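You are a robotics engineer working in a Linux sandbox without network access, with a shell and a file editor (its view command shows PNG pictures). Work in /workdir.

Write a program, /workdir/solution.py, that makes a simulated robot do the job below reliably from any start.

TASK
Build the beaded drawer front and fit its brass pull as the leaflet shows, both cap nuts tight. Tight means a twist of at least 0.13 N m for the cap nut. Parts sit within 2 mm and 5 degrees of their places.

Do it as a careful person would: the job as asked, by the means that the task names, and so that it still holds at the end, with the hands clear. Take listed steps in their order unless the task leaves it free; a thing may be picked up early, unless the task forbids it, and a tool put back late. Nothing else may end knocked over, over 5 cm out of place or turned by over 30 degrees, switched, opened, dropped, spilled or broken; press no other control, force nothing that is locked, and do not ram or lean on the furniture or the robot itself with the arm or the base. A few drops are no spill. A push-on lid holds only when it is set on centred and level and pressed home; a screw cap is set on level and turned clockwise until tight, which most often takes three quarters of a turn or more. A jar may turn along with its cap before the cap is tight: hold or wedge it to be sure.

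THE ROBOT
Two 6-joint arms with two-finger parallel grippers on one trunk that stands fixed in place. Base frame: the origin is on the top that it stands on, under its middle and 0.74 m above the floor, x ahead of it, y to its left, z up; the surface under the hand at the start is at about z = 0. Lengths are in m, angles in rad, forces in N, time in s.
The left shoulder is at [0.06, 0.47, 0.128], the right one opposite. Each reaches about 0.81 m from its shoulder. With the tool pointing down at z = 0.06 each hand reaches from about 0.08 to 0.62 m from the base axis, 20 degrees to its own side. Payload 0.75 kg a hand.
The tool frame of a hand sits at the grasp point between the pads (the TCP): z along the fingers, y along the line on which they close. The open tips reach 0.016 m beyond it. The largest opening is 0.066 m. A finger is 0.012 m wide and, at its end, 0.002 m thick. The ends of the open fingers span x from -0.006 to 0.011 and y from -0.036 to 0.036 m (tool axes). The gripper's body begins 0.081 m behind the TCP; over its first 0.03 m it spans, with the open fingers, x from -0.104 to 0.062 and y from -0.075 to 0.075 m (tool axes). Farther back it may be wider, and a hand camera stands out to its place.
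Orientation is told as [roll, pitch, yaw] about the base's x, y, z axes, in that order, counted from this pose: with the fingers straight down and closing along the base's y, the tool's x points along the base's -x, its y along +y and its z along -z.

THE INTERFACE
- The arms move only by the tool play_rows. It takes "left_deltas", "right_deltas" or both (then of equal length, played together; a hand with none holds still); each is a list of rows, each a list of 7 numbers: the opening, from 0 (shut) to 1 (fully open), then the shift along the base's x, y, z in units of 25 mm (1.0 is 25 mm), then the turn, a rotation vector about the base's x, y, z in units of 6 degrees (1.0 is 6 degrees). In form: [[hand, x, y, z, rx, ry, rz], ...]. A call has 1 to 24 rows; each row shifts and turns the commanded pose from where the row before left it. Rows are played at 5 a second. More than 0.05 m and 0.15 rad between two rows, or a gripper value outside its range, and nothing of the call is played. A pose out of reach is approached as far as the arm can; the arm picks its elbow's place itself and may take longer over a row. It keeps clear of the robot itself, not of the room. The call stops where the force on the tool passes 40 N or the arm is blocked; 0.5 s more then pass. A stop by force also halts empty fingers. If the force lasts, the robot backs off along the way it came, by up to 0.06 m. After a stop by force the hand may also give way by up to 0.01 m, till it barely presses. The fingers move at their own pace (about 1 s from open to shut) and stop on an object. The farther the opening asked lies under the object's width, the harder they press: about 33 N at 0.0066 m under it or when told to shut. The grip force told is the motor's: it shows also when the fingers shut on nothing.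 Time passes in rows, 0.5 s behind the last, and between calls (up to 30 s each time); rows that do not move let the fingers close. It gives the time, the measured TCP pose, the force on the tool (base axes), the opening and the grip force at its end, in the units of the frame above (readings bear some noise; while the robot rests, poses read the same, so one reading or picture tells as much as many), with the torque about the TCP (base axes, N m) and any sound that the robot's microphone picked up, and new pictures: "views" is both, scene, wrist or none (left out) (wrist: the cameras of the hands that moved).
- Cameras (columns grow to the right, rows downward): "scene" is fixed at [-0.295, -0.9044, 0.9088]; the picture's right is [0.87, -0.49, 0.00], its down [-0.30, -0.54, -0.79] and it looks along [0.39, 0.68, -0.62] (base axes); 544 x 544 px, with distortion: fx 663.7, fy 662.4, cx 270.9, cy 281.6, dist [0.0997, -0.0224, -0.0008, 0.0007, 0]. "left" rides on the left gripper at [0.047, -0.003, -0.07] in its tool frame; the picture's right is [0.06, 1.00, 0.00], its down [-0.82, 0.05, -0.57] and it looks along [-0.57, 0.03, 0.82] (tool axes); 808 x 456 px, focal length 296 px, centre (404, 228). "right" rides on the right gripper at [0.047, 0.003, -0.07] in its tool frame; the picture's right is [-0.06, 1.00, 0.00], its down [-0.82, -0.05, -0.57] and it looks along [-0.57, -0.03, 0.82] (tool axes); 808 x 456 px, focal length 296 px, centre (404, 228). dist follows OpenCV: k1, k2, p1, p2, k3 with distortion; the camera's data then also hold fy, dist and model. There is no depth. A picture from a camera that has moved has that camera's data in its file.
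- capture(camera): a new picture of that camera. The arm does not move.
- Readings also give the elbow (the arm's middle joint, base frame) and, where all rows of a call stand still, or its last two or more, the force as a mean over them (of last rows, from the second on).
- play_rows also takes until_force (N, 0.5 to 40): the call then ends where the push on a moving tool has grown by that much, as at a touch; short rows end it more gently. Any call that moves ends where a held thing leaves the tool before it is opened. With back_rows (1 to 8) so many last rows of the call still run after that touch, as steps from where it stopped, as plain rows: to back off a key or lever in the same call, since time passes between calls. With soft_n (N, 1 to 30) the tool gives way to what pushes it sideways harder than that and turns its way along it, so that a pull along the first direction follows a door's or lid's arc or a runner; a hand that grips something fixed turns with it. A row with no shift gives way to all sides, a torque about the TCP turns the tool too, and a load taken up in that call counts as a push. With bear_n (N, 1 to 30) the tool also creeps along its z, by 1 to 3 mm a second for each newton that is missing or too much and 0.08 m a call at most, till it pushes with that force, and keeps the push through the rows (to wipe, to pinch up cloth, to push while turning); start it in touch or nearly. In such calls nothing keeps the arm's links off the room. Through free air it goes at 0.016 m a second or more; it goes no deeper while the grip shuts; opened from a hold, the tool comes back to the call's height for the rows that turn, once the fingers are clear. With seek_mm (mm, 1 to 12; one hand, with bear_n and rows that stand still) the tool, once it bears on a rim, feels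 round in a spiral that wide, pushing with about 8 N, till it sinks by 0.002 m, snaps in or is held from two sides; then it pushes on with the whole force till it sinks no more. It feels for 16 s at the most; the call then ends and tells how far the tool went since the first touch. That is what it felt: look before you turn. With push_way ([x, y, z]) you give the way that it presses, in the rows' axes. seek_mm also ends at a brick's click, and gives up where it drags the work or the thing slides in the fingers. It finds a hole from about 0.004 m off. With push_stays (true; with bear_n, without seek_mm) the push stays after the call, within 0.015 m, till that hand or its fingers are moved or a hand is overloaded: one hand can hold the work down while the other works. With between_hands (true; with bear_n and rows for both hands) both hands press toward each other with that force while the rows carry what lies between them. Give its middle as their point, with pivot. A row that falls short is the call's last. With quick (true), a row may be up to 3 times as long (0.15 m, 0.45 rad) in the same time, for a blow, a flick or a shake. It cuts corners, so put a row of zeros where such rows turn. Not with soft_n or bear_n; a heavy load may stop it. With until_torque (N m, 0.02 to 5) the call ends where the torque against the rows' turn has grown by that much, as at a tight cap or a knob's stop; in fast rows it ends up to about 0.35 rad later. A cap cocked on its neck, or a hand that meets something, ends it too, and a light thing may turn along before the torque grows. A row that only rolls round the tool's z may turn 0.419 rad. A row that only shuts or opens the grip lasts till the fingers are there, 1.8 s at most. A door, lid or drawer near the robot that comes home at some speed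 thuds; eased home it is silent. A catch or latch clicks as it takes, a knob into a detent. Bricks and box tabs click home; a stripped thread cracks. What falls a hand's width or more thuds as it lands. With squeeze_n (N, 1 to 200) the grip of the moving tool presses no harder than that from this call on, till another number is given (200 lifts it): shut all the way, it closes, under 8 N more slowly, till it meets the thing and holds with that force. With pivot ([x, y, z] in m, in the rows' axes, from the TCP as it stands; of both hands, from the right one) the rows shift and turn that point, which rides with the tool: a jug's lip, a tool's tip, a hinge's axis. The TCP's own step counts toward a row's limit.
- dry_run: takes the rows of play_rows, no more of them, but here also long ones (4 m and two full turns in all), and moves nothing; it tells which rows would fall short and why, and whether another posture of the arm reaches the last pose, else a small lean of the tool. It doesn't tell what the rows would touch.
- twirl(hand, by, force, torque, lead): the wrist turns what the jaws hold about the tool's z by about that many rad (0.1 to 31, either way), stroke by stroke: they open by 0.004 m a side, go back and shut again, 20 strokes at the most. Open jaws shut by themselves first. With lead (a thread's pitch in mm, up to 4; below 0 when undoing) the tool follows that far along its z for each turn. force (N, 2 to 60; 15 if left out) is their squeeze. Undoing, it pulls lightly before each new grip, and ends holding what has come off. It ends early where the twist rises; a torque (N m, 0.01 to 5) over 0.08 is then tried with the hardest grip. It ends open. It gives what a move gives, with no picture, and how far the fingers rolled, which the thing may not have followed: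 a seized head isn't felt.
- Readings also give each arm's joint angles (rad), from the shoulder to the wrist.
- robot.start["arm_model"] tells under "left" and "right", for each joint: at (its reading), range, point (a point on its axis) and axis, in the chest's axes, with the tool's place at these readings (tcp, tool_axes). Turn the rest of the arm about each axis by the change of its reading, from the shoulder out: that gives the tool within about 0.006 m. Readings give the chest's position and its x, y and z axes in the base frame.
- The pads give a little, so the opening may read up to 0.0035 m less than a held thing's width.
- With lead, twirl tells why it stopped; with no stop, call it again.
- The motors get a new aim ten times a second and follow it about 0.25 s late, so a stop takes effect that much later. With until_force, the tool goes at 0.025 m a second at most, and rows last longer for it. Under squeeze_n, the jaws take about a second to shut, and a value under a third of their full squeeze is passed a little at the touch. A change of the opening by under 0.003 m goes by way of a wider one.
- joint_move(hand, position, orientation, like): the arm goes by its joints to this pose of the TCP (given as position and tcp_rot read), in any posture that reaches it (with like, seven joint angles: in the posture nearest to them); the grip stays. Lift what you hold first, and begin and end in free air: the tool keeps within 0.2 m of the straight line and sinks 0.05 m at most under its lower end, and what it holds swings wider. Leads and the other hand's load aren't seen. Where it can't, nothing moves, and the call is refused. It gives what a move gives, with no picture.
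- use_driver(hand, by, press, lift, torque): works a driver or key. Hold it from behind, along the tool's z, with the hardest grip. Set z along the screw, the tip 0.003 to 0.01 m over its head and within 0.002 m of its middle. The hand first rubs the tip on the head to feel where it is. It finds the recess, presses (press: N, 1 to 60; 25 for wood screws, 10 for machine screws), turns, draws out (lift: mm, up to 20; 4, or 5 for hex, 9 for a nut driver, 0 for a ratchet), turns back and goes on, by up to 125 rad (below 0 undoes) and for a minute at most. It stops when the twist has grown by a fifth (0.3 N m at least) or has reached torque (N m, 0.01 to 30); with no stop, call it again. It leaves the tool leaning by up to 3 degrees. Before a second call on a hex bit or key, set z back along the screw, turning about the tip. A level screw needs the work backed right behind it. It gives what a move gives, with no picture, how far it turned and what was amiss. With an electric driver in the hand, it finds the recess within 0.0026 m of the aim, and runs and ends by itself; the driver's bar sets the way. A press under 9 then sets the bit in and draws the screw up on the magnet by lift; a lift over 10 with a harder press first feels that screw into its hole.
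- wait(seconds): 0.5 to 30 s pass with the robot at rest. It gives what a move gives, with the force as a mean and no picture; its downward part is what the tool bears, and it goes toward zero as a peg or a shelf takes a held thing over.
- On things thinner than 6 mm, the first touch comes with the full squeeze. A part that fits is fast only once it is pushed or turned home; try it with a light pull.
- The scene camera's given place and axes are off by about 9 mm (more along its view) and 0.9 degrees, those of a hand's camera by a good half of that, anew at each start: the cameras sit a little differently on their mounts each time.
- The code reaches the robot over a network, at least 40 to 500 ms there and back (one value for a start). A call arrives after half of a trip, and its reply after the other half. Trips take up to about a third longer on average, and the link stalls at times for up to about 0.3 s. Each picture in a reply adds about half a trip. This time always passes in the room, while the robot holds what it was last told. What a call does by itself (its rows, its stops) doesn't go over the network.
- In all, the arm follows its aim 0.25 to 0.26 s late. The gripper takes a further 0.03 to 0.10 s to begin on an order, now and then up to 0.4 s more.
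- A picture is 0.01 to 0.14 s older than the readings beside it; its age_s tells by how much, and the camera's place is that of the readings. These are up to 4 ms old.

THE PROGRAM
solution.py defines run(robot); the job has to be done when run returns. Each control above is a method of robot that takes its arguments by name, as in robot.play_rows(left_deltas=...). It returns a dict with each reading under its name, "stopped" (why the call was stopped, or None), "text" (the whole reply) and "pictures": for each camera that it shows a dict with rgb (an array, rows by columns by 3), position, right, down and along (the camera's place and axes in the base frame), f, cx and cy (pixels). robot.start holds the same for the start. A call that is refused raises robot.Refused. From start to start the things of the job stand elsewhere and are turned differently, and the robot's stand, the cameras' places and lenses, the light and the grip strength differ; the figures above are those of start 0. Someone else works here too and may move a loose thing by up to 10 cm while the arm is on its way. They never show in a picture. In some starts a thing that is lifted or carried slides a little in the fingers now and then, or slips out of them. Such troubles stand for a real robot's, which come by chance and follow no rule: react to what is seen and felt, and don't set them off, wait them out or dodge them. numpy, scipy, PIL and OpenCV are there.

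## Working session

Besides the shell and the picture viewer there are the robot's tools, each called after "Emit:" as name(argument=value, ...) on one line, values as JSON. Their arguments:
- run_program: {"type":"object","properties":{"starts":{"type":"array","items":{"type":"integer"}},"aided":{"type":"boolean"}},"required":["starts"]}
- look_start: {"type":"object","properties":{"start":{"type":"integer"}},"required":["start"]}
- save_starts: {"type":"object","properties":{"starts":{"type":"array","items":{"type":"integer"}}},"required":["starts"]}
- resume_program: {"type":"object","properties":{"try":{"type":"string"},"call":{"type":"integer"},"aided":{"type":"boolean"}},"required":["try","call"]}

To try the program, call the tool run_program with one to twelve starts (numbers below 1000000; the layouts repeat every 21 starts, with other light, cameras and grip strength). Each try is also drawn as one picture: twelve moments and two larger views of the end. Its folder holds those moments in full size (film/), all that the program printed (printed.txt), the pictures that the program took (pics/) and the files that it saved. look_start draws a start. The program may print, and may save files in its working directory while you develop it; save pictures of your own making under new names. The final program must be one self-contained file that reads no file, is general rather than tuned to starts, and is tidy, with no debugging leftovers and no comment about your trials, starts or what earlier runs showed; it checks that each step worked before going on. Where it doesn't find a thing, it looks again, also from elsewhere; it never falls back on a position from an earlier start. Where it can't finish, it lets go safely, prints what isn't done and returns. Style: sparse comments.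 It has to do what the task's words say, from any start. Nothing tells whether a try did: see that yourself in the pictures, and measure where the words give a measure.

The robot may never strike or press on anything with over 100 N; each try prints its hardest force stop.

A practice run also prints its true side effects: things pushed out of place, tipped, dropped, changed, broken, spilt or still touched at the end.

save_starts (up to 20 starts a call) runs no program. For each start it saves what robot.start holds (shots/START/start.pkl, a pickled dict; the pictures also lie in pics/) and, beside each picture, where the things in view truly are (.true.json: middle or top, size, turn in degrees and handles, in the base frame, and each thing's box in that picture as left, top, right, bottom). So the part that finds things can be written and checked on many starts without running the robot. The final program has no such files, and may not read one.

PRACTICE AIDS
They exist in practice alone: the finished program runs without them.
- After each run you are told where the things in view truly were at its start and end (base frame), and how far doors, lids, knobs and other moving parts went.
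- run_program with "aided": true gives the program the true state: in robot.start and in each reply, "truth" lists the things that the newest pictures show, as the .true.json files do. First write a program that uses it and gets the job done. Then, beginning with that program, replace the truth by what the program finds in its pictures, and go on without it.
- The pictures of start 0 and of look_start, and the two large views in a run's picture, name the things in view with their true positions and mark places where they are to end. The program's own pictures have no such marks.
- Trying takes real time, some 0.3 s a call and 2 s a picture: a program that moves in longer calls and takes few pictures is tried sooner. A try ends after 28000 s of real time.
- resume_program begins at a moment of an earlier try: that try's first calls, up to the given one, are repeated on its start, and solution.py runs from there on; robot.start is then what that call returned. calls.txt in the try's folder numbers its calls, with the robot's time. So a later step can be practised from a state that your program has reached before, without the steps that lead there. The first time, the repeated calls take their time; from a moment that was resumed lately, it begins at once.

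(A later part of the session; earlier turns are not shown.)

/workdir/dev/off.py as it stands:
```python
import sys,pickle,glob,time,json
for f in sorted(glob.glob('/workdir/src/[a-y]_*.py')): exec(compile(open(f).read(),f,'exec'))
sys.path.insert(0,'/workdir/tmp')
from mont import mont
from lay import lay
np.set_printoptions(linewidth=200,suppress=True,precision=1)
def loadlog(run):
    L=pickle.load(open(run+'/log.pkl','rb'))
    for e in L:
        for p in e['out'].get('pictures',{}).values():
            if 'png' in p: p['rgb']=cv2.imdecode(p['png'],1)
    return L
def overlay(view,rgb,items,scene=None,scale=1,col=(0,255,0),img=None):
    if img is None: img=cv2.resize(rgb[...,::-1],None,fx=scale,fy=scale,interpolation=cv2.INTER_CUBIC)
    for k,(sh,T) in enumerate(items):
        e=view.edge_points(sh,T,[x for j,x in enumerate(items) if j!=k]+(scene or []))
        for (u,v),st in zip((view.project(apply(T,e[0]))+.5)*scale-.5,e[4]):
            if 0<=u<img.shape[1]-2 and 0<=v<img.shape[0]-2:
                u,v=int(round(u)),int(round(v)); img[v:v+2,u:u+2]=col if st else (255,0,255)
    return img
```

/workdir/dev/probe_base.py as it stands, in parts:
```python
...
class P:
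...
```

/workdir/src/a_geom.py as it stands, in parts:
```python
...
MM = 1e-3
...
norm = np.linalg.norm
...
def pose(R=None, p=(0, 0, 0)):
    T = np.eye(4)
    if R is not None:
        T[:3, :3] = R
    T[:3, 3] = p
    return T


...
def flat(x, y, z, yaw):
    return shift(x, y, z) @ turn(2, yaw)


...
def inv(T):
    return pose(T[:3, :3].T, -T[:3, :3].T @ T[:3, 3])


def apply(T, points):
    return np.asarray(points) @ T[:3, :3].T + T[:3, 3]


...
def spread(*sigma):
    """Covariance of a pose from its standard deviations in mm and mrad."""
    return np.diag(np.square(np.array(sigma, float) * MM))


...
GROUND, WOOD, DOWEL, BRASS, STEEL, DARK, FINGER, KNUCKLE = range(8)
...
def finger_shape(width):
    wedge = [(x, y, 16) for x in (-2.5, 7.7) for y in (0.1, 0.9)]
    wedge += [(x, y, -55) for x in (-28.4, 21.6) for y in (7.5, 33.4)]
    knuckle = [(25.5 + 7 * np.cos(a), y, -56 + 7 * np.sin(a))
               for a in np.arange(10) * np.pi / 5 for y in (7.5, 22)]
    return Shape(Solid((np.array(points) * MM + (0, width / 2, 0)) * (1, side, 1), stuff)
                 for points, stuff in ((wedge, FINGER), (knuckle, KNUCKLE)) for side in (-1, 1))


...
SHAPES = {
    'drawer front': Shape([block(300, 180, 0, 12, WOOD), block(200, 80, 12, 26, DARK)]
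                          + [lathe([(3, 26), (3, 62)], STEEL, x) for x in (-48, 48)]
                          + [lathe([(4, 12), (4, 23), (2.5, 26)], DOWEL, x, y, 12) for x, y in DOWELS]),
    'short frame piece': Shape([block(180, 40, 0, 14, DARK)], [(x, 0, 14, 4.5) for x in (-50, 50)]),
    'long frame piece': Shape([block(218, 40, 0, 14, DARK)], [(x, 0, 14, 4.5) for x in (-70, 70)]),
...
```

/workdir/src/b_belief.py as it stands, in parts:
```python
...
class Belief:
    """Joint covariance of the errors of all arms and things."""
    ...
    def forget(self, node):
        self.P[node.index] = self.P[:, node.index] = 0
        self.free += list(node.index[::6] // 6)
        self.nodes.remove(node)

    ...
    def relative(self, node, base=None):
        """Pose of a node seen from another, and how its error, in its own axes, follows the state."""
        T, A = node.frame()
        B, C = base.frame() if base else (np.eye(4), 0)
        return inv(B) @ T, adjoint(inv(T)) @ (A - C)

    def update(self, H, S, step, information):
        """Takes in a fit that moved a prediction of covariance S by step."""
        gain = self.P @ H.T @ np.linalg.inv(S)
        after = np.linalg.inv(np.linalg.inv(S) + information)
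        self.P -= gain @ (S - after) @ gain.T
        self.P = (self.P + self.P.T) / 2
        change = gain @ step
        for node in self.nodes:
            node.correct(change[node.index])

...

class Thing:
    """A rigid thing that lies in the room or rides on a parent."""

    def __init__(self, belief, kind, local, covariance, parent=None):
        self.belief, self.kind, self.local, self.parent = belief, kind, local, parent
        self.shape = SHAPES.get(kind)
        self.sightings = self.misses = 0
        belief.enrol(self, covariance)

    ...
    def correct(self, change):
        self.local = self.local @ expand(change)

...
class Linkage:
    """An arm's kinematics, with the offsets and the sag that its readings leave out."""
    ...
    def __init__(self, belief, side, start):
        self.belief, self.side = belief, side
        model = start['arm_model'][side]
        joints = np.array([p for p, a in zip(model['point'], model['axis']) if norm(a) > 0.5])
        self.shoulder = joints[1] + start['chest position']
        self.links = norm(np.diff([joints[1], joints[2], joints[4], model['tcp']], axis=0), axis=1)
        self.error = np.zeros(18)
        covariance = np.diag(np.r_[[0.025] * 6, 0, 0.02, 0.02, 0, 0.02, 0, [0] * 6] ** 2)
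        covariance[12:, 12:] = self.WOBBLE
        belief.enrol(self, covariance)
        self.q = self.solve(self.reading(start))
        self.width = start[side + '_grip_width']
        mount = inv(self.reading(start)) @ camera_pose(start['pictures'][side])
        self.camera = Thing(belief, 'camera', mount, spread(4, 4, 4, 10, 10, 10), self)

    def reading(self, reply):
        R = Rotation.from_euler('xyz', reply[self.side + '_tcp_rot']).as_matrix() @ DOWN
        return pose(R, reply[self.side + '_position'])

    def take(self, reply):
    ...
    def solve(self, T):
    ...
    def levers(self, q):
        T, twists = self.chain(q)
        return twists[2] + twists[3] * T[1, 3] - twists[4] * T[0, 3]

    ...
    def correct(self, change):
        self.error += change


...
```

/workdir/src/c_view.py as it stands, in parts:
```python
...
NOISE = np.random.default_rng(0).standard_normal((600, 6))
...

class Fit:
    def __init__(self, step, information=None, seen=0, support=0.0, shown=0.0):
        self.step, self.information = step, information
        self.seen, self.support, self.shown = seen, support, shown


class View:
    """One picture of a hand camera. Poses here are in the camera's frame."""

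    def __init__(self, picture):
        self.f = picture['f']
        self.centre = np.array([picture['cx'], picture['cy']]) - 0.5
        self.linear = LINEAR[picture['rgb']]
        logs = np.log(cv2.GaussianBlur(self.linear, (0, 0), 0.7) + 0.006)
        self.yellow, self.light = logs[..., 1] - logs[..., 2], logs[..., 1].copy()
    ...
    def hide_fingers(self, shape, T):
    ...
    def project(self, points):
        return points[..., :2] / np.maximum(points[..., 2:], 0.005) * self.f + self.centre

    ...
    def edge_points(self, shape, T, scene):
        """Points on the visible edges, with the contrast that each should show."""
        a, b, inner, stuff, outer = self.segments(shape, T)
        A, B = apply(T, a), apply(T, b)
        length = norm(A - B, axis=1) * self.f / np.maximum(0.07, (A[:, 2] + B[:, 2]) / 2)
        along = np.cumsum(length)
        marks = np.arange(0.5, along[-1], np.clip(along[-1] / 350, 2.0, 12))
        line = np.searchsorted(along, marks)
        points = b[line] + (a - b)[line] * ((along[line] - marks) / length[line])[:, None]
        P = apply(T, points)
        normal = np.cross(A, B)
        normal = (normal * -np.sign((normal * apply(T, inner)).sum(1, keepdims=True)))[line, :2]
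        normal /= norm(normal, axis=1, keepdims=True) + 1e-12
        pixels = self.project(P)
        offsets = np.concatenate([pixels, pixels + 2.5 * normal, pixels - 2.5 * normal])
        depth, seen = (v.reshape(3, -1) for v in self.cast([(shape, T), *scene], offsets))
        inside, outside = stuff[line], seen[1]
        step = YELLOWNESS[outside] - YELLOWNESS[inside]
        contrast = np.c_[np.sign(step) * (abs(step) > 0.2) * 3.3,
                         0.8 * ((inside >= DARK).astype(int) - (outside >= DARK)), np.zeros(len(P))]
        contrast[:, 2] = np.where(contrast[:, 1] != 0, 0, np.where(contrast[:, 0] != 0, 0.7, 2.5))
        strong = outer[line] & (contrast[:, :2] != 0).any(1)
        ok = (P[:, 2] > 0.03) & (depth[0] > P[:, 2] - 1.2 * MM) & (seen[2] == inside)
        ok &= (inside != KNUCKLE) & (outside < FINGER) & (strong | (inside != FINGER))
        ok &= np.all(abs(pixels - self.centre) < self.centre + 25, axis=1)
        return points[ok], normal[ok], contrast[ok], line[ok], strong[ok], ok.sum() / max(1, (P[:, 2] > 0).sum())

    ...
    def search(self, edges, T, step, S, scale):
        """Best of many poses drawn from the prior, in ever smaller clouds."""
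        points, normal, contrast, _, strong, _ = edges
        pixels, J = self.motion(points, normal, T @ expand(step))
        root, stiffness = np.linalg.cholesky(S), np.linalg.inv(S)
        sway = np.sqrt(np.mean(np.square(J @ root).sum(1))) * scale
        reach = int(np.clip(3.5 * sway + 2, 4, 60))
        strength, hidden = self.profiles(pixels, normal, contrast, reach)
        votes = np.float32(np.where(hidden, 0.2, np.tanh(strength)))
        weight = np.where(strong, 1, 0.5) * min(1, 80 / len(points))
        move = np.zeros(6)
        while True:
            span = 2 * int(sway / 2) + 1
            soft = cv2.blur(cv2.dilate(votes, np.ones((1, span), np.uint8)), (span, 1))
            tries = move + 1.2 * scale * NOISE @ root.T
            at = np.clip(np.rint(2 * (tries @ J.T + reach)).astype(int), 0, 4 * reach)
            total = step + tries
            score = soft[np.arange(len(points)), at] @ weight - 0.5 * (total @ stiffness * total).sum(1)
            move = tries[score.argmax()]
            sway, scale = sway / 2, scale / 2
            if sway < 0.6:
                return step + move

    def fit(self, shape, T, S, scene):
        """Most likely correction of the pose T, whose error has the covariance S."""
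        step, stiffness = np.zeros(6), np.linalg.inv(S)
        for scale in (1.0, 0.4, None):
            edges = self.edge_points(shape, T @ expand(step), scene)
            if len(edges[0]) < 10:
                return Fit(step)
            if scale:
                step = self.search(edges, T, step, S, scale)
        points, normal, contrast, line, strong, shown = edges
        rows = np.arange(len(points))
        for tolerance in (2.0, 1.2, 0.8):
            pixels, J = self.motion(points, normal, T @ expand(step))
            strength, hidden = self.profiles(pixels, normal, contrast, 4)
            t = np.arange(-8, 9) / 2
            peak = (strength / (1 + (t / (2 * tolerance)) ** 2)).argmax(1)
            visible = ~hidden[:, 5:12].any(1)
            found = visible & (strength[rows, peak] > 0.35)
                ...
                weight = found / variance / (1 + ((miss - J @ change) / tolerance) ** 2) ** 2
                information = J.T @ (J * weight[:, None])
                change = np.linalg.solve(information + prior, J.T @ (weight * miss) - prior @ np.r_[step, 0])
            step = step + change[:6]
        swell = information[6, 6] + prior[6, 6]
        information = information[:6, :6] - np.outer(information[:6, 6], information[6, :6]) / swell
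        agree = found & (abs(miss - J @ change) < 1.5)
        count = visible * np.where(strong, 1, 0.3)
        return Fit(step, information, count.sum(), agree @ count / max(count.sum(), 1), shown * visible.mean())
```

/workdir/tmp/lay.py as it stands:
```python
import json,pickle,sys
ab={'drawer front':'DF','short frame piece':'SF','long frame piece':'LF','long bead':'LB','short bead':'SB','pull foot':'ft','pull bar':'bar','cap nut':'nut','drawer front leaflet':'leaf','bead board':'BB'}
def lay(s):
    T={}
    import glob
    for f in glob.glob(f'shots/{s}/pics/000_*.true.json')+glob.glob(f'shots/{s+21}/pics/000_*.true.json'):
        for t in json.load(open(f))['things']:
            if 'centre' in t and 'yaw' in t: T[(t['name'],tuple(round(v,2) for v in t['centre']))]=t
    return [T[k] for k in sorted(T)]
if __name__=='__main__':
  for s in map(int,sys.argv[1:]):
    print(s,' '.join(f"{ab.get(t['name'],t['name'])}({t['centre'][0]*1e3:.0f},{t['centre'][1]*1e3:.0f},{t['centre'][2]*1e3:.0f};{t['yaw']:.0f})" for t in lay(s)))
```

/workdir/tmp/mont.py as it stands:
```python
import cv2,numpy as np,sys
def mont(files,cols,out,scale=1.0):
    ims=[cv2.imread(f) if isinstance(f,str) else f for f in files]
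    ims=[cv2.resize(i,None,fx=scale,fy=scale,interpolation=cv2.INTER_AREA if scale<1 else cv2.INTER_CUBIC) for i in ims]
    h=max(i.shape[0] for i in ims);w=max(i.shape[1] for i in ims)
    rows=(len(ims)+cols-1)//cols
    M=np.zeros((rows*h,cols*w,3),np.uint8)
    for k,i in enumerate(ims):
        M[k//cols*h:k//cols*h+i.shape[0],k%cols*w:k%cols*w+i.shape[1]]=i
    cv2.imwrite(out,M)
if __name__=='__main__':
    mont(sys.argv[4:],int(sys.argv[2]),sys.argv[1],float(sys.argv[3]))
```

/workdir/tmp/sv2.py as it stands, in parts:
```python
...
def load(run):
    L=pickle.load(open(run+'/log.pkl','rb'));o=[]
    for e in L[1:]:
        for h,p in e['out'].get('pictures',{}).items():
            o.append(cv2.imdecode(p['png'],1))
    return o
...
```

```bash
cd /workdir && python - <<'E'
import re
p='src/b_belief.py';s=open(p).read()
a=s.index("    def update(self, H, S");b=s.index("class Thing")
s=s[:a]+'''    def update(self, H, noise, information, evidence):
        """Takes in a measurement of H @ error + noise, given in information form."""
        S = H @ self.P @ H.T + noise
        gain = self.P @ H.T @ np.linalg.inv(S)
        after = np.linalg.inv(np.linalg.inv(S) + information)
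        self.P -= gain @ (S - after) @ gain.T
        self.P = (self.P + self.P.T) / 2
        change = gain @ after @ evidence
        for node in self.nodes:
            node.correct(change[node.index])

    def observe(self, H, miss, sigma):
        information = np.diag(1 / np.square(sigma))
        self.update(H, 1e-10 * np.eye(len(H)), information, information @ miss)


'''+s[b:]
s=s.replace("spread(4, 4, 4, 10, 10, 10)","spread(6, 6, 6, 10, 10, 10)")
open(p,'w').write(s)
p='src/c_view.py';s=open(p).read()
a=s.index("class Fit");b=s.index("class View")
s=s[:a]+'''class Fit:
    """seen: edge points in view; support: the share of them that the picture bears out."""

    def __init__(self, step, information=None, evidence=None, seen=0.0, support=0.0, strength=0.0):
        self.step, self.information, self.evidence = step, information, evidence
        self.seen, self.support, self.strength = seen, support, strength


'''+s[b:]
s=s.replace('''    def fit(self, shape, T, S, scene):
        """Most likely correction of the pose T, whose error has the covariance S."""
        step, stiffness = np.zeros(6), np.linalg.inv(S)
''','''    def best_fit(self, shape, T, S, scene, tries):
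        starts = NOISE[:tries] @ np.linalg.cholesky(S).T
        return max((self.fit(shape, T, S, scene, start) for start in starts),
                   key=lambda fit: fit.strength * min(fit.seen, 40))

    def fit(self, shape, T, S, scene, step):
        """Most likely correction of the pose T, whose error has the covariance S."""
        stiffness = np.linalg.inv(S)
''')
s=s.replace("strong[ok], ok.sum() / max(1, (P[:, 2] > 0).sum())","strong[ok]").replace("_, strong, _ = edges","_, strong = edges").replace("strong, shown = edges","strong = edges")
s=s.replace('''        return Fit(step, information, count.sum(), agree @ count / max(count.sum(), 1), shown * visible.mean())
''','''        share = agree * count / max(count.sum(), 1)
        return Fit(step, information, (information + stiffness) @ step, count.sum(), share.sum(),
                   share @ np.tanh(strength[rows, peak]))
''')
open(p,'w').write(s)
p='src/a_geom.py';s=open(p).read()
s=s.replace("(25.5 + 7 * np.cos(a), y, -56 + 7 * np.sin(a))","(25.5 + 8 * np.cos(a), y, -56 + 8 * np.sin(a))").replace("for y in (7.5, 22)","for y in (7.5, 26)")
open(p,'w').write(s)
E
cat > src/d_world.py <<'E'

# ---------------------------------------------------------------- finding and following things

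FRONT = 'drawer front'
NEEDED = {'short frame piece': 2, 'long frame piece': 2, 'long bead': 2, 'short bead': 2,
          'foot': 2, 'pull bar': 1, 'cap nut': 2, FRONT: 1}
JITTER = spread(0.1, 0.1, 0.1, 0.5, 0.5, 0.5)


class World:
    def __init__(self):
        self.belief = Belief()
        self.things = []

    def of_kind(self, kind):
        return [t for t in self.things if t.kind == kind]

    @property
    def front(self):
        return next(iter(self.of_kind(FRONT)), None)

    def remove(self, thing):
        self.things.remove(thing)
        self.belief.forget(thing)

    def open_view(self, arm, picture):
        """Calibrates the camera's mount on the fingers and masks them."""
        view, fingers = View(picture), finger_shape(arm.width)
        view.arm, view.fingers, view.fits = arm, fingers, {}
        T, H = self.belief.relative(arm, arm.camera)
        S = H @ self.belief.P @ H.T + 4 * JITTER
        held = [(t.shape, T @ t.local) for t in self.things if t.parent is arm]
        fit = view.best_fit(fingers, T, S, held, 16 if S[0, 0] > (2 * MM) ** 2 else 1)
        if fit.support > 0.6 and fit.seen > 30:
            self.belief.update(H, 4 * JITTER, fit.information, fit.evidence)
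        view.hide_fingers(fingers, inv(arm.camera.local))
        return view

    def scene(self, view, without=None):
        back = inv(view.arm.camera.pose)
        return [(t.shape, back @ t.pose) for t in self.things if t is not without]

    def follow(self, view, thing, tries=1, extra=0):
        """Fits a thing where it is expected; extra widens the search."""
        T, H = self.belief.relative(thing, view.arm.camera)
        S = H @ self.belief.P @ H.T + JITTER + extra
        corners = apply(T, thing.shape.corners)
        pixels = view.project(corners)
        if corners[:, 2].max() < 0.03 or T[2, 3] > 0.55 or (pixels.max(0) < 0).any() \
                or (pixels.min(0) > 2 * view.centre).any():
            return Fit(np.zeros(6))
        fit = view.best_fit(thing.shape, T, S, self.scene(view, thing), tries)
        fit.H = H
        return fit

    def accept(self, view, thing, fit):
        self.belief.update(fit.H, JITTER, fit.information, fit.evidence)
        view.fits[thing] = fit
        thing.sightings += 1
        thing.misses = 0

    def follow_all(self, view):
        for thing in sorted(self.things, key=lambda t: -t.shape.size[:2].prod()):
            fit = self.follow(view, thing)
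            if fit.seen >= 15 and fit.support > 0.55:
                self.accept(view, thing, fit)
            elif fit.seen >= 25:
                thing.misses += 1
            view.tried = getattr(view, 'tried', []) + [(thing.kind, fit)]

    def blobs(self, view):
        """Whole dark or yellow patches of a part's size, as (kind, x, y, yaw)."""
        C = view.arm.camera.pose
        free = view.hidden == 0
        edge = cv2.dilate(view.hidden, np.ones((5, 5), np.uint8)) > 0
        light = np.percentile(view.light[free][::7], 70)
        wood = view.yellow[free & (view.light > light - 0.7)][::7]
        low, middle, high = np.percentile(wood, [25, 60, 95])
        dark = [view.light < light - d for d in (0.9, 1.4, 1.9)] + [view.yellow < middle - d for d in (0.4, 0.55, 0.7)]
        bright = [view.yellow > level for level in np.arange(max(low, middle - 0.45), high + 0.6, 0.1)]
        found = []
        for stuff, masks in ((DARK, dark), (BRASS, bright)):
            for mask in masks:
                for contour in cv2.findContours(np.uint8(mask & free), cv2.RETR_LIST, cv2.CHAIN_APPROX_NONE)[0]:
                    if len(contour) < 24 or cv2.contourArea(contour, True) > -30:
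                        continue
                    pixels = contour[:, 0]
                    rays = view.rays(pixels) @ C[:3, :3].T
                    if edge[pixels[:, 1], pixels[:, 0]].any() or rays[:, 2].max() > -0.45:
                        continue
                    outline = np.float32((C[:2, 3] + rays[:, :2] * (0.015 - C[2, 3]) / rays[:, 2:]) / MM)
                    (x, y), (a, b), angle = cv2.minAreaRect(outline)
                    if cv2.contourArea(outline) < 0.55 * a * b:
                        continue
                    yaw = np.radians(angle) + (np.pi / 2 if b > a else 0)
                    for kind, shape in SHAPES.items():
                        body = shape.solids[1 if kind == FRONT else 0]
                        length, width, height = np.ptp(body.points, axis=0) / MM
                        if body.stuff == stuff and 0.88 * length - 3 < max(a, b) < 1.1 * length + height \
                                and 0.75 * width - 2 < min(a, b) < 1.15 * width + height:
                            found.append((kind, x * MM, y * MM, yaw))
        return found

    def explained(self, x, y):
        for thing in self.things:
            local = apply(inv(thing.pose), (x, y, 0.015))
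            if np.all(abs(local[:2]) < thing.shape.size[:2] / 2 + 6 * MM):
                return True
        return False

    def discover(self, view):
        tried, offers = [], []
        for kind, x, y, yaw in self.blobs(view):
            if self.explained(x, y) or any(k == kind and np.hypot(x - a, y - b) < 6 * MM for k, a, b in tried):
                continue
            tried.append((kind, x, y))
            thing = self.lay(kind, x, y, yaw)
            T, H = self.belief.relative(thing, view.arm.camera)
            near = np.diag([1 / (3 * MM) ** 2] * 2 + [0, 0, 0, 1 / (0.4 if kind == 'foot' else 0.03) ** 2])
            S = np.linalg.inv(np.linalg.inv(H @ self.belief.P @ H.T + JITTER) + near)
            fit = view.best_fit(thing.shape, T, S, self.scene(view), 5 if kind in ('foot', FRONT) else 2)
            self.belief.forget(thing)
            offers.append((kind, x, y, yaw, fit))
        view.offers = offers
        for kind, x, y, yaw, fit in sorted(offers, key=lambda o: (o[0] != FRONT, -o[4].strength)):
            if fit.support > 0.7 and fit.strength > 0.55 and not self.explained(x, y):
                thing = self.lay(kind, x, y, yaw)
                fit.H = self.belief.relative(thing, view.arm.camera)[1]
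                self.things.append(thing)
                self.accept(view, thing, fit)

    def lay(self, kind, x, y, yaw):
        z, doubt = (0, 0.2) if kind == FRONT else (0.013, 3) if kind == 'pull bar' else (0.004, 3)
        return Thing(self.belief, kind, flat(x, y, z, yaw), spread(60, 60, doubt, 1, 1, 500))

E
cat > tmp/t1.py <<'E'
exec(open('/workdir/dev/off.py').read())
ims=[]
NM={'pull foot':'foot'}
for run in (sorted(glob.glob('runs/006*')) if len(sys.argv)<2 else ['runs/006_start'+a for a in sys.argv[1:]]):
    L=loadlog(run); W=World(); arms={h:Linkage(W.belief,h,L[0]['out']) for h in('left','right')}
    E=[e for e in L[1:] if e['out'].get('pictures')]
    t=time.time();ims=[]
    for i in [1,2,8,9,0,3,4,5,6,7,10,11,12,13]:
        e=E[i];h=list(e['out']['pictures'])[0];a=arms[h]
        a.take(e['out']);pic=e['out']['pictures'][h]
        v=W.open_view(a,pic); W.follow_all(v); W.discover(v)
        if len(sys.argv)==2:
            print(i,' '.join(f'{k[:8]}:{f.seen:.0f}/{f.support:.2f}/{f.strength:.2f}' for k,f in getattr(v,'tried',[]) if f.seen),'NEW',' '.join(f'{k[:8]}({x*1e3:.0f},{y*1e3:.0f}):{f.seen:.0f}/{f.support:.2f}/{f.strength:.2f}' for k,x,y,_,f in v.offers))
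            ims.append(overlay(v,pic['rgb'],W.scene(v)))
    tr=[x for x in lay(int(run.split('start')[1])) if NM.get(x['name'],x['name']) in SHAPES]
    o=[];used=set()
    for th in W.things:
        c=apply(th.pose,(0,0,th.shape.size[2]/2))
        m=min(range(len(tr)),key=lambda j:norm(tr[j]['centre']-c)); d=(c-tr[m]['centre'])*1e3
        if norm(d)<15 and NM.get(tr[m]['name'],tr[m]['name'])==th.kind: used.add(m);o.append('%.1f'%norm(d))
        else: o.append(f'\n   ?{th.kind}{c*1e3}s{th.sightings}m{th.misses}')
    print(run[-7:],'%.1fs'%(time.time()-t),len(W.things),*o,'MISSING',[(tr[j]['name'],np.round(tr[j]['centre'][:2],2).tolist()) for j in range(len(tr)) if j not in used])
if ims: mont(ims,3,'tmp/a.png',.66)
E
OMP_NUM_THREADS=1 python tmp/t1.py
```

```text
_start1 3.9s 19 1.6 
   ?foot[ 238.3 -153.7   11.1]s1m5 
   ?short bead[404.3  91.1  31.2]s2m5 
   ?short bead[414.1  84.6  19.8]s2m3 2.0 
   ?cap nut[ 429.  -180.5   13. ]s1m4 13.0 10.4 11.8 8.3 
   ?short bead[ 774.9 -185.4   14.7]s1m3 3.3 4.2 10.0 10.6 5.5 
   ?short bead[ 609.8 -275.6   19.2]s1m1 2.8 
   ?cap nut[ 794.1 -397.    11.3]s1m0 MISSING [('long bead', [0.41, -0.37]), ('short frame piece', [0.07, 0.22])]
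start10 4.1s 18 14.1 
   ?cap nut[447.5 -53.8  11.9]s2m3 
   ?cap nut[ 233.9 -300.8   18. ]s1m3 13.3 
   ?cap nut[405.2 -29.8  11.8]s1m8 
   ?cap nut[ 226.9 -282.5   12.7]s3m0 
   ?cap nut[429.6 -48.9   8.6]s8m0 14.7 14.3 
   ?foot[ 295.1 -257.6   10.3]s4m0 12.6 
   ?short bead[682.8 247.4  15.7]s1m2 14.6 9.3 14.7 
   ?short bead[752.2 224.4  14.2]s1m0 14.6 
   ?short bead[513.4  14.8  14. ]s1m0 MISSING [('cap nut', [0.21, -0.28]), ('long frame piece', [0.35, 0.4]), ('long frame piece', [0.42, 0.4]), ('pull foot', [0.42, -0.05]), ('short frame piece', [0.06, 0.26])]
start12 4.1s 22 3.5 9.3 8.0 
   ?cap nut[221.4  46.1   5.7]s6m0 
   ?foot[ 233.8 -283.5    6.5]s2m3 
   ?short bead[ 631.5 -195.    13.9]s3m0 5.4 
   ?foot[421.5 -69.1   1.5]s2m4 1.8 
   ?pull bar[ 739.8 -242.4   16.6]s4m0 5.2 4.9 5.3 3.7 3.6 6.1 
   ?short bead[ 470.  -371.    17.6]s2m1 
   ?long bead[ 512.9 -260.4   13.5]s1m4 
   ?short bead[880.4 150.9  13.3]s1m0 1.7 2.1 
   ?short bead[ 696.3 -465.1   14.6]s1m0 MISSING [('long frame piece', [0.4, 0.4])]
start14 4.5s 20 12.0 
   ?cap nut[ 235.  -308.4    9.8]s3m3 
   ?short frame piece[135.  176.8   7.9]s4m0 
   ?cap nut[ 170.1 -170.1   16.4]s1m3 12.3 
   ?cap nut[ 548.5 -201.1    9.1]s4m0 11.6 
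   ?foot[293.6 -71.5  15.7]s1m6 
   ?short bead[ 569.7 -109.2   13.4]s2m2 11.3 
   ?short bead[803.8 216.4  19.7]s2m1 13.3 
   ?short bead[528.3 227.1  18.2]s1m2 
   ?cap nut[ 547.  -201.9    8.7]s3m1 11.1 10.7 7.3 
   ?cap nut[373.  -71.1  11.5]s1m3 
   ?short bead[724.7 307.   14.7]s1m0 
   ?pull bar[ 711.3 -201.5   11.5]s2m0 MISSING [('long bead', [0.38, -0.2]), ('long frame piece', [0.35, 0.41]), ('pull foot', [0.15, -0.18]), ('pull foot', [0.54, -0.2]), ('short frame piece', [0.12, 0.18]), ('short frame piece', [0.21, 0.42])]
start15 4.1s 18 4.6 
   ?cap nut[ 261.8 -267.6   16. ]s1m4 
   ?foot[ 140.2 -175.8   13.4]s1m3 3.0 
   ?short bead[642.8 120.4  21.9]s1m6 3.2 6.9 5.5 4.0 3.7 3.2 6.2 5.8 
   ?short bead[789.5 412.   14.5]s1m1 4.9 
   ?short bead[1019.2  420.6   15.5]s1m0 
   ?foot[111.7 -72.3  13.1]s1m1 4.0 MISSING [('long frame piece', [0.38, 0.45]), ('pull foot', [0.14, -0.16])]
start17 4.7s 22 3.7 
   ?cap nut[ 223.  -262.2   21.9]s1m3 
   ?foot[ 227.1 -278.9   20.5]s1m4 4.8 
   ?cap nut[ 521.8 -195.1    8.7]s6m0 7.8 1.8 6.6 3.6 
   ?short bead[ 676.5 -246.6   14.8]s1m4 
   ?cap nut[865.7 -51.7  12.5]s1m1 7.0 7.5 
   ?short bead[676.2 179.1  12.2]s1m2 
   ?short bead[677.6 391.2  16.1]s1m1 8.3 9.3 
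   ?short bead[764.9 132.6  12.4]s1m0 
   ?short bead[ 689.3 -210.1   13.6]s2m0 3.4 4.4 
   ?short bead[513.2 -37.1  14.5]s1m0 MISSING [('pull foot', [0.52, -0.2]), ('short frame piece', [0.05, 0.25])]
start18 5.2s 19 6.0 
   ?foot[379.6 -20.1  14.4]s1m8 
   ?cap nut[ 576.1 -112.    12. ]s1m8 4.8 5.8 5.4 
   ?cap nut[534.2 -88.5   7.7]s6m0 5.7 8.4 8.8 4.7 5.7 6.9 6.9 
   ?short bead[737.2 366.7  14.2]s1m1 7.2 
   ?short bead[1087.1  335.8   14.6]s1m0 
   ?short bead[934.7 361.2  17.1]s1m0 5.6 MISSING [('long frame piece', [0.4, 0.44])]
start19 4.8s 21 
   ?foot[ 132.7 -175.3    8.9]s2m1 
   ?short frame piece[302.2 232.8   7.5]s4m3 
   ?short bead[600.7 -97.1  14.3]s4m2 
   ?short bead[636.1 138.7  12.9]s2m2 
   ?drawer front[356.5 -69.5  31. ]s7m0 
   ?cap nut[ 289.3 -456.6   15.6]s1m1 
   ?foot[ 198.9 -354.4   14.9]s1m2 
   ?foot[ 202.  -182.    13.6]s1m1 
   ?pull bar[ 336.7 -369.6   17.9]s4m0 
   ?long frame piece[441.8 223.6   5.9]s7m0 
   ?short bead[741.7  37.6  17.9]s1m3 
   ?foot[895.  -81.2  14.5]s1m1 
   ?short bead[738.9 142.   12.7]s1m2 7.7 11.2 
   ?long bead[ 475.6 -378.5    9.5]s5m0 
   ?short bead[ 397.8 -313.3   14.8]s4m1 
   ?short bead[ 389.9 -433.5   11.9]s3m0 
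   ?long bead[ 434.4 -375.6   17.1]s5m0 
   ?short bead[891.3  84.6  13. ]s1m0 9.8 MISSING [('drawer front', [0.33, -0.06]), ('long bead', [0.43, -0.36]), ('long bead', [0.47, -0.36]), ('long frame piece', [0.4, 0.24]), ('long frame piece', [0.46, 0.24]), ('pull bar', [0.33, -0.36]), ('pull foot', [0.18, -0.18]), ('short bead', [0.39, -0.42]), ('short bead', [0.39, -0.3]), ('short frame piece', [0.14, 0.3]), ('short frame piece', [0.32, 0.24])]
start20 5.1s 17 6.0 5.4 4.1 
   ?cap nut[ 263.5 -462.8   15.5]s1m1 
   ?foot[ 182.2 -384.9   15.8]s1m1 
   ?cap nut[ 273.5 -466.7   13.1]s1m1 5.7 6.2 5.9 
   ?short bead[558.   22.   16.8]s1m4 
   ?cap nut[ 619.4 -342.6   10.6]s3m0 10.9 6.5 4.3 
   ?long bead[1083.9  -58.4   14.8]s1m0 5.1 
   ?cap nut[390.6  70.9  11.5]s1m0 MISSING [('long bead', [0.43, -0.36]), ('pull foot', [0.18, -0.37]), ('pull foot', [0.62, -0.33]), ('short bead', [0.39, -0.42])]
_start4 5.7s 28 
   ?cap nut[466.4 -48.3  10.5]s1m6 
   ?short bead[619.  164.3  17.4]s2m3 
   ?short bead[609.2 175.   21.9]s2m3 
   ?cap nut[ 194.1 -336.2   11.6]s1m2 
   ?cap nut[ 190.7 -419.7   13.1]s1m1 
   ?cap nut[ 279.4 -427.9   13.3]s1m1 
   ?foot[ 416.3 -112.7   13.6]s1m8 
   ?pull bar[ 271.1 -284.4   13.7]s2m2 
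   ?foot[ 289.5 -365.9   12.6]s1m3 7.2 12.5 
   ?long frame piece[446.3 309.8   9.5]s1m4 
   ?long frame piece[379.  313.8   9.6]s1m4 
   ?foot[862.5  -8.5  14.8]s1m1 13.9 
   ?short bead[539.5 145.9  20.1]s1m0 
   ?cap nut[492.4 -45.5  11.2]s1m2 
   ?long bead[ 379.4 -325.6   14.1]s3m1 
   ?short bead[ 305.9 -378.    15. ]s1m2 
   ?long bead[ 341.2 -327.7   21. ]s2m1 
   ?short bead[ 316.6 -264.8   12.9]s1m2 
   ?cap nut[469.8 -87.2  10. ]s1m2 
   ?cap nut[ 840.  -201.    10.4]s1m1 
   ?foot[ 838.3 -119.1   14.1]s1m0 
   ?pull bar[ 290.6 -298.6   14.6]s1m1 
   ?foot[499.8 -80.6  12.5]s1m0 
   ?cap nut[ 235.5 -328.8   12.5]s1m0 3.1 MISSING [('cap nut', [0.24, -0.42]), ('cap nut', [0.24, -0.34]), ('drawer front', [0.33, -0.01]), ('long bead', [0.4, -0.31]), ('long bead', [0.44, -0.3]), ('long frame piece', [0.39, 0.3]), ('pull bar', [0.31, -0.31]), ('pull foot', [0.34, -0.41]), ('pull foot', [0.49, -0.08]), ('short bead', [0.37, -0.37])]
_start5 4.9s 23 
   ?cap nut[442.4 -70.    3.5]s4m1 
   ?foot[463.6 -77.   14.8]s1m7 
   ?cap nut[436.6 -55.8  13.3]s1m4 
   ?foot[  99.5 -293.4    9.2]s2m1 
   ?pull bar[ 334.  -345.2   16.6]s2m2 
   ?cap nut[ 262.6 -354.7   25. ]s2m2 
   ?long frame piece[457.6 289.    8.3]s5m0 
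   ?long frame piece[391.  291.5  15.1]s1m4 10.9 
   ?cap nut[448.3 -31.8  12.4]s1m2 
   ?cap nut[ 260.2 -411.5   13.6]s1m1 
   ?long bead[ 466.3 -327.5   13.9]s1m4 
   ?short bead[ 390.1 -387.2   18.2]s3m2 
   ?short bead[ 384.  -267.    13.4]s2m2 
   ?foot[ 851.8 -256.7   14.8]s1m1 
   ?long bead[ 450.7 -322.    10.9]s3m0 
   ?short bead[ 377.1 -384.2   15. ]s2m0 
   ?short bead[ 315.5 -306.4   16. ]s1m1 
   ?short bead[ 371.7 -264.7   10.2]s2m0 
   ?short bead[ 683.5 -352.3   15. ]s1m1 
   ?foot[ 740.6 -217.2   15.2]s1m0 
   ?cap nut[430.4 -89.3  10.7]s1m1 
   ?cap nut[ 417.8 -104.1   11.2]s1m0 MISSING [('cap nut', [0.25, -0.38]), ('cap nut', [0.26, -0.33]), ('drawer front', [0.33, -0.0]), ('long bead', [0.43, -0.3]), ('long bead', [0.47, -0.3]), ('long frame piece', [0.38, 0.31]), ('long frame piece', [0.45, 0.31]), ('pull bar', [0.33, -0.3]), ('pull foot', [0.46, -0.05]), ('short bead', [0.39, -0.36]), ('short bead', [0.39, -0.24]), ('short frame piece', [0.11, 0.29])]
_start8 5.0s 20 5.1 
   ?foot[197.8 158.6  18.4]s2m0 
   ?cap nut[ 522.8 -130.8   13.5]s1m5 
   ?pull bar[ 775.3 -204.2   26.6]s1m6 9.9 5.5 
   ?foot[488.8 -91.9  14. ]s2m3 8.0 7.8 9.0 10.3 7.4 
   ?short bead[761.8 296.2  13.7]s1m1 
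   ?short bead[973.4 244.6  15.8]s1m0 8.9 9.4 14.7 8.1 9.3 
   ?long bead[ 740.8 -266.5   15.2]s1m1 MISSING [('long frame piece', [0.06, 0.22])]
```

```bash
cd /workdir; OMP_NUM_THREADS=1 python tmp/t1.py 19 | head -6 | cut -c1-700
```

```text
1  NEW foot(269,65):56/0.40/0.32 foot(251,5):61/0.40/0.31 foot(111,-149):71/0.03/0.01 long bea(159,106):272/0.50/0.20 pull bar(470,60):121/0.50/0.44 foot(278,95):58/0.50/0.44 cap nut(278,95):39/0.44/0.36 pull bar(175,347):182/0.10/0.05 foot(171,-196):71/0.98/0.87 short be(104,169):137/0.12/0.04 cap nut(171,-194):47/0.72/0.56 foot(169,-187):72/0.99/0.86 cap nut(169,-187):49/0.82/0.63
2  NEW short fr(324,229):251/1.00/0.87 short be(650,-83):78/0.85/0.78 foot(401,7):64/0.43/0.29 cap nut(401,7):42/0.31/0.24 short be(647,160):76/0.71/0.64 short be(522,-3):89/0.37/0.34 foot(377,95):68/0.43/0.38 cap nut(377,95):45/0.31/0.30 foot(329,95):73/0.39/0.35 cap nut(329,95):49/0.35/0.32 foot(311,354):70/0.44/0.31 foot(286,355):77/0.38/0.26 cap nut(286,355):51/0.33/0.24 foot(297,96):78/0.47/0.32 cap nut(297,96):53/0.26/0.25
8 short fr:107/0.14/0.10 short be:59/0.80/0.74 short be:64/0.52/0.44 foot:64/0.52/0.43 NEW drawer f(357,-60):245/0.98/0.87 foot(299,-193):53/0.42/0.33 foot(277,-128):59/0.34/0.28 cap nut(277,-128):38/0.34/0.22 foot(279,16):58/0.40/0.28 pull bar(148,-312):203/0.04/0.02 foot(192,-179):67/0.97/0.83 foot(443,104):47/0.39/0.28 pull bar(133,172):208/0.01/0.00 short be(123,75):142/0.01/0.01 foot(273,-459):53/0.71/0.67 foot(185,-355):64/0.93/0.85 cap nut(185,-355):45/0.84/0.76 cap nut(271,-453):39/1.00/0.98 foot(271,-452):55/0.75/0.71
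9 drawer f:270/0.96/0.87 short fr:141/0.00/0.00 short be:81/0.81/0.77 short be:4/0.00/0.00 NEW short be(370,-379):117/0.06/0.04 foot(333,89):51/0.38/0.29 cap nut(333,89):34/0.29/0.25 foot(304,90):55/0.31/0.27 cap nut(304,90):37/0.24/0.21 pull bar(338,-377):193/0.92/0.87
0 drawer f:3/0.30/0.17 short fr:178/1.00/0.95 NEW long fra(424,228):207/1.00/0.97 short fr(424,225):178/0.78/0.75 short be(717,47):54/0.78/0.56 foot(68,57):70/0.00/0.00 cap nut(68,57):54/0.00/0.00 pull bar(112,151):196/0.05/0.04 foot(365,363):44/0.45/0.33 cap nut(365,363):30/0.53/0.33 foot(311,369):46/0.45/0.32 foot(219,575):54/0.22/0.17 cap nut(219,575):36/0.28/0.21 short be(186,561):96/0.37/0.23 pull bar(166,369):170/0.12/0.06
3 drawer f:187/0.09/0.07 long fra:262/0.89/0.80 short fr:14/0.96/0.90 short be:85/0.20/0.14 short be:89/0.07/0.05 short be:77/0.19/0.15 NEW short be(926,129):63/0.50/0.45 short be(679,-84):78/0.73/0.54 short be(671,83):84/0.55/0.35 foot(727,-271):39/0.62/0.48 foot(737,15):22/0.33/0.25 foot(508,362):71/0.30/0.24 foot(915,-80):32/0.85/0.82 cap nut(915,-80):24/0.62/0.62
```

View /workdir/tmp/a.png

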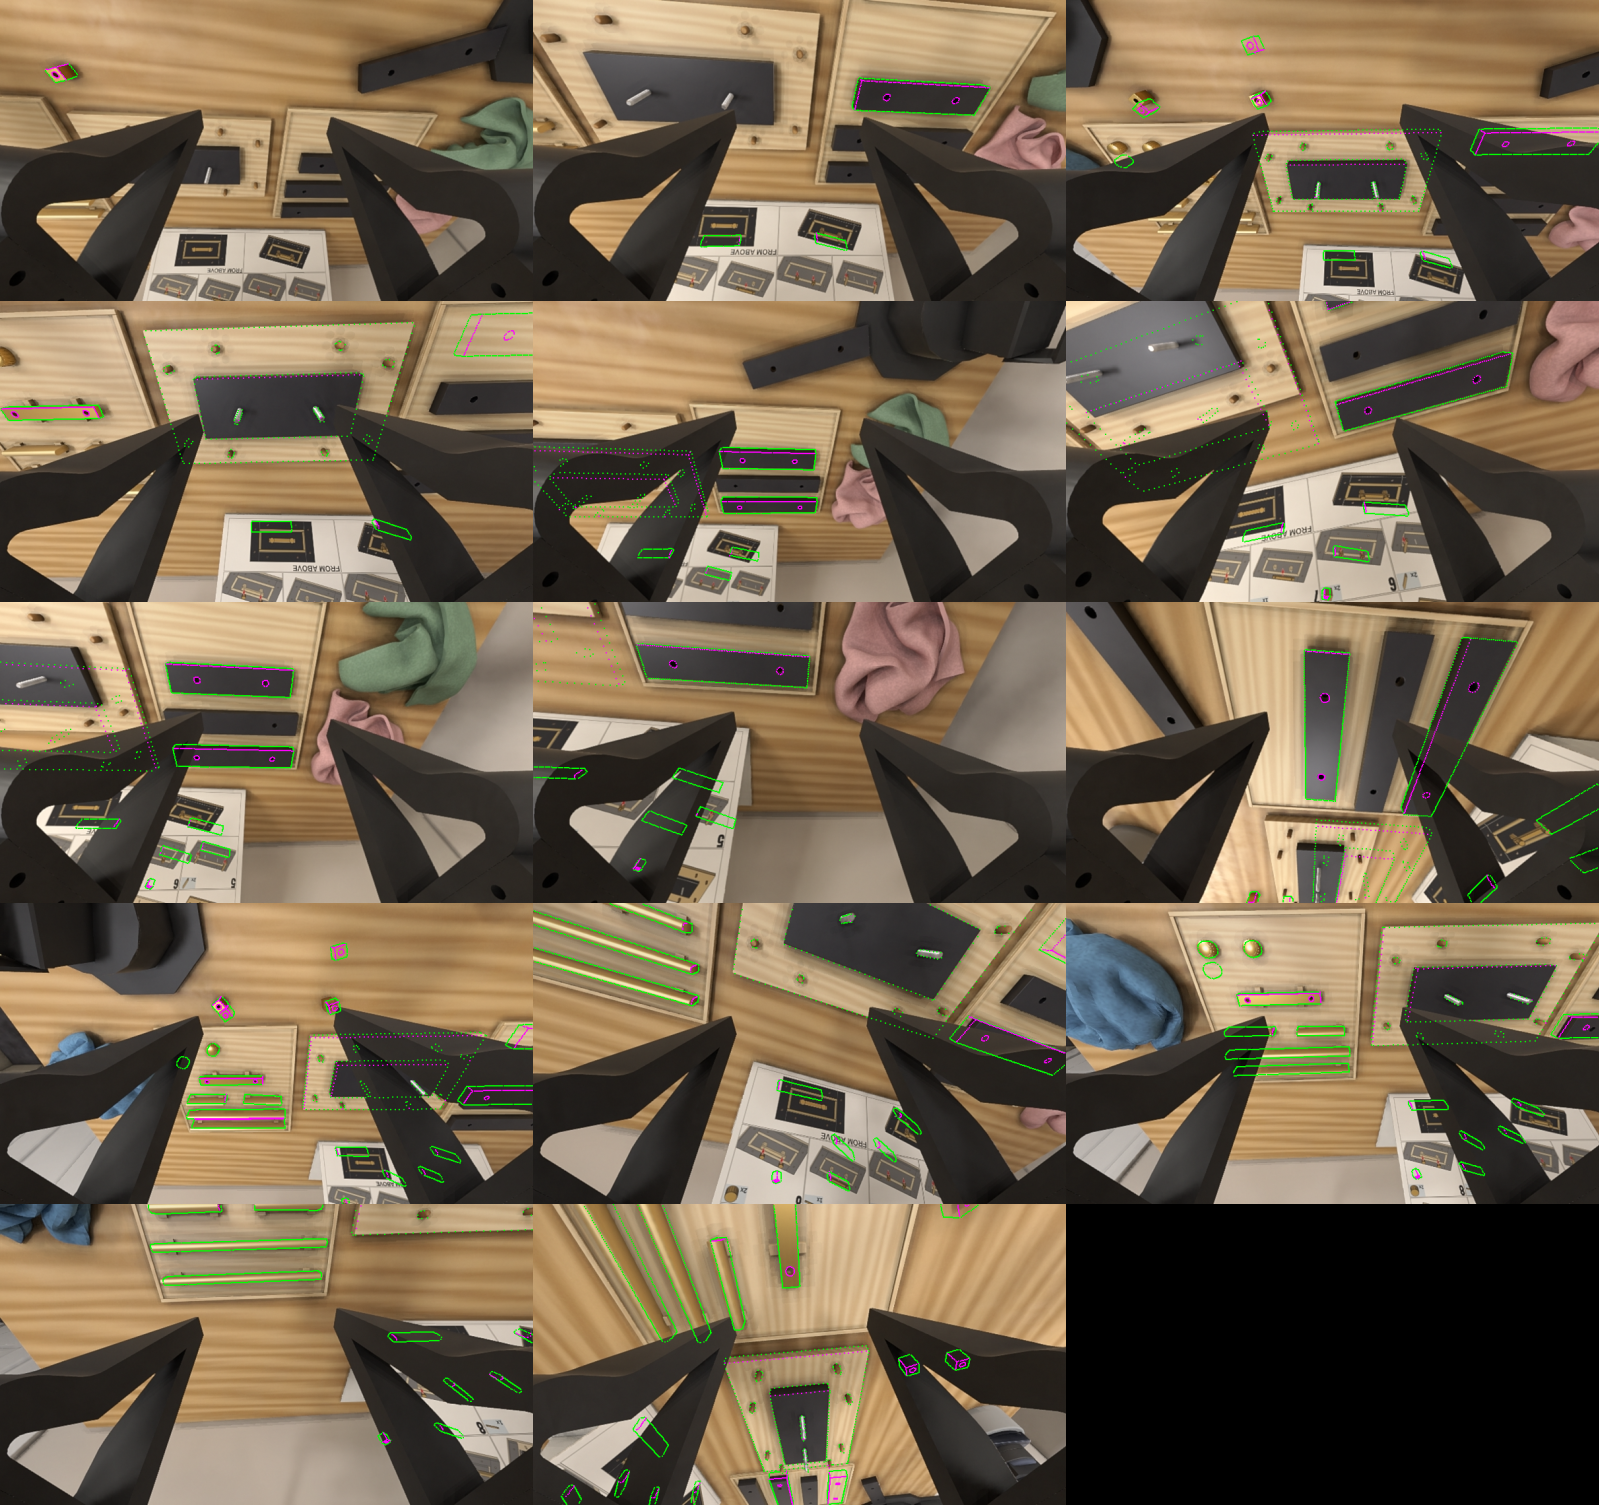

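```bash
cd /workdir; cat > tmp/t2.py <<'E'
exec(open('/workdir/dev/off.py').read())
for run in sorted(glob.glob('runs/006*'))[:8]:
    L=pickle.load(open(run+'/log.pkl','rb'));B=Belief()
    for h in('left','right'):
        a=Linkage(B,h,L[0]['out']);X=[];prev=None
        for e in L[2:]:
            qc=a.solve(pose(e['cmd'][h][1],e['cmd'][h][0]));q=a.solve(a.reading(e['out']))
            if prev is not None and norm(qc-pc)>1e-6 and qc[2]>.1:
                qm=a.solve(pose(e['cmd'][h][1],.95*e['cmd'][h][0]+.05*pp))
                s=np.sign(qc-qm); s[5]=np.sign(qc[5]-pc[5])
                X.append((qc-q,s,a.levers(q)))
            prev=q;pc=qc;pp=e['cmd'][h][0]
        lag,s,lv=map(np.array,zip(*X));o=[]
        for j in(0,1,2,4,5):
            A=np.c_[s[:,j],lv[:,j]] if j in(1,2) else np.c_[s[:,j],np.ones(len(s))]
            c=np.linalg.lstsq(A,lag[:,j]*1e3,rcond=None)[0]
            o.append(f'{c} {np.std(lag[:,j]*1e3-A@c):.1f}')
        print(run[-2:],h[0],*o,np.abs(lag[:,3]*1e3).max().round(1),sep=' | ')
print(lv[:3]*1e3);print(lag*1e3*s)
E
python tmp/t2.py
```

```text
t1 | l | [ 4.3 -1.6] 3.1 | [ 7.9 31.3] 2.6 | [10.  36.8] 3.6 | [0.7 0.3] 1.9 | [ 3.8 -0.4] 4.1 | 3.9
t1 | r | [5.7 1.9] 2.5 | [ 8.3 30.9] 2.1 | [ 9.2 42.1] 3.9 | [4.2 0.9] 3.0 | [4.4 0.4] 1.9 | 2.9
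10 | l | [ 4.3 -3. ] 2.1 | [ 7.9 29.2] 3.7 | [ 8.9 32.8] 5.1 | [ 1.2 -1.2] 3.8 | [ 7.9 -1.6] 1.8 | 2.6
10 | r | [2.3 1.2] 2.6 | [ 9.2 37.1] 3.8 | [11.1 23. ] 2.3 | [ 2.3 -1.8] 3.3 | [5.9 1.9] 4.1 | 2.5
12 | l | [ 6.6 -1.6] 1.9 | [ 7.5 27. ] 5.6 | [10. 45.] 8.1 | [2.9 1.8] 4.6 | [ 5.9 -2.1] 1.3 | 1.8
12 | r | [2.8 1.9] 2.2 | [ 9.  28.3] 3.0 | [12.3 39.1] 5.6 | [1.3 3.2] 3.3 | [8.4 1.6] 3.3 | 2.7
14 | l | [ 4.5 -2.1] 4.1 | [ 8.8 31.2] 3.6 | [ 8.  43.6] 5.7 | [0.7 2.6] 4.1 | [ 3.3 -0.6] 3.5 | 1.6
14 | r | [3.  2.6] 6.9 | [ 8.  34.1] 6.1 | [ 9.6 36.9] 8.2 | [2.6 1.6] 4.0 | [ 3.2 -0.6] 5.7 | 2.3
15 | l | [3.3 0.3] 4.9 | [ 5.2 34. ] 3.0 | [ 4.3 34.4] 3.5 | [-2.2  2.4] 1.6 | [4.2 0.4] 5.2 | 4.2
15 | r | [5.8 1. ] 3.9 | [11.5 31.9] 5.6 | [11.7 37.9] 8.7 | [2.5 0.7] 3.9 | [5.  0.8] 4.0 | 2.4
17 | l | [2.4 0.5] 3.3 | [ 8.6 27.7] 1.8 | [ 8.5 41.6] 3.6 | [2.1 0.9] 3.5 | [3.5 0.4] 1.7 | 2.8
17 | r | [3.8 1.1] 2.5 | [ 8.3 30.8] 4.1 | [ 7.9 42.1] 3.9 | [2.9 1.6] 1.8 | [5.  0.9] 2.2 | 2.9
18 | l | [ 4.8 -1.8] 2.5 | [ 5.5 35.1] 1.4 | [ 4.7 39.3] 3.8 | [0.1 2.4] 4.5 | [ 6.8 -0.9] 2.6 | 2.4
18 | r | [ 2.4 -0.6] 3.4 | [ 8.1 37.5] 3.5 | [ 7.6 34.7] 6.9 | [0.1 2.5] 3.7 | [ 4.5 -0.2] 3.5 | 5.1
19 | l | [ 4.9 -0.7] 4.4 | [ 8.5 37.2] 3.7 | [ 8.8 31.2] 5.0 | [ 0.3 -1.1] 2.3 | [ 6.3 -0.6] 2.9 | 2.6
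19 | r | [5.4 1.8] 1.7 | [ 8.6 33.7] 2.0 | [ 5.1 45. ] 3.9 | [0.9 4. ] 4.1 | [6.6 0.3] 2.0 | 3.4
[[   0.  -209.2 -295.2   -0.3    3.9    0. ]
 [   0.  -415.5 -295.8   -0.2    4.2    0. ]
 [   0.  -467.9 -295.2   -0.3    4.6    0. ]]
[[ 8.1 -2.2 16.6  0.   0.7  8.3]
 [ 8.3 -6.7 14.2  0.  -0.3  6.4]
 [ 3.1 -7.9 19.7  0.   4.4  4.9]
 [ 5.5 -6.1 18.8  0.   4.8 10.3]
 [ 2.4 17.8 -9.3  0.  10.1  6.8]
 [ 1.2 -2.6 26.9  0.  10.2  3.1]
 [ 5.1 21.6 -6.4  0.  -7.   6.9]
 [ 5.8 14.8 13.8  0.   0.3  6.4]]
```

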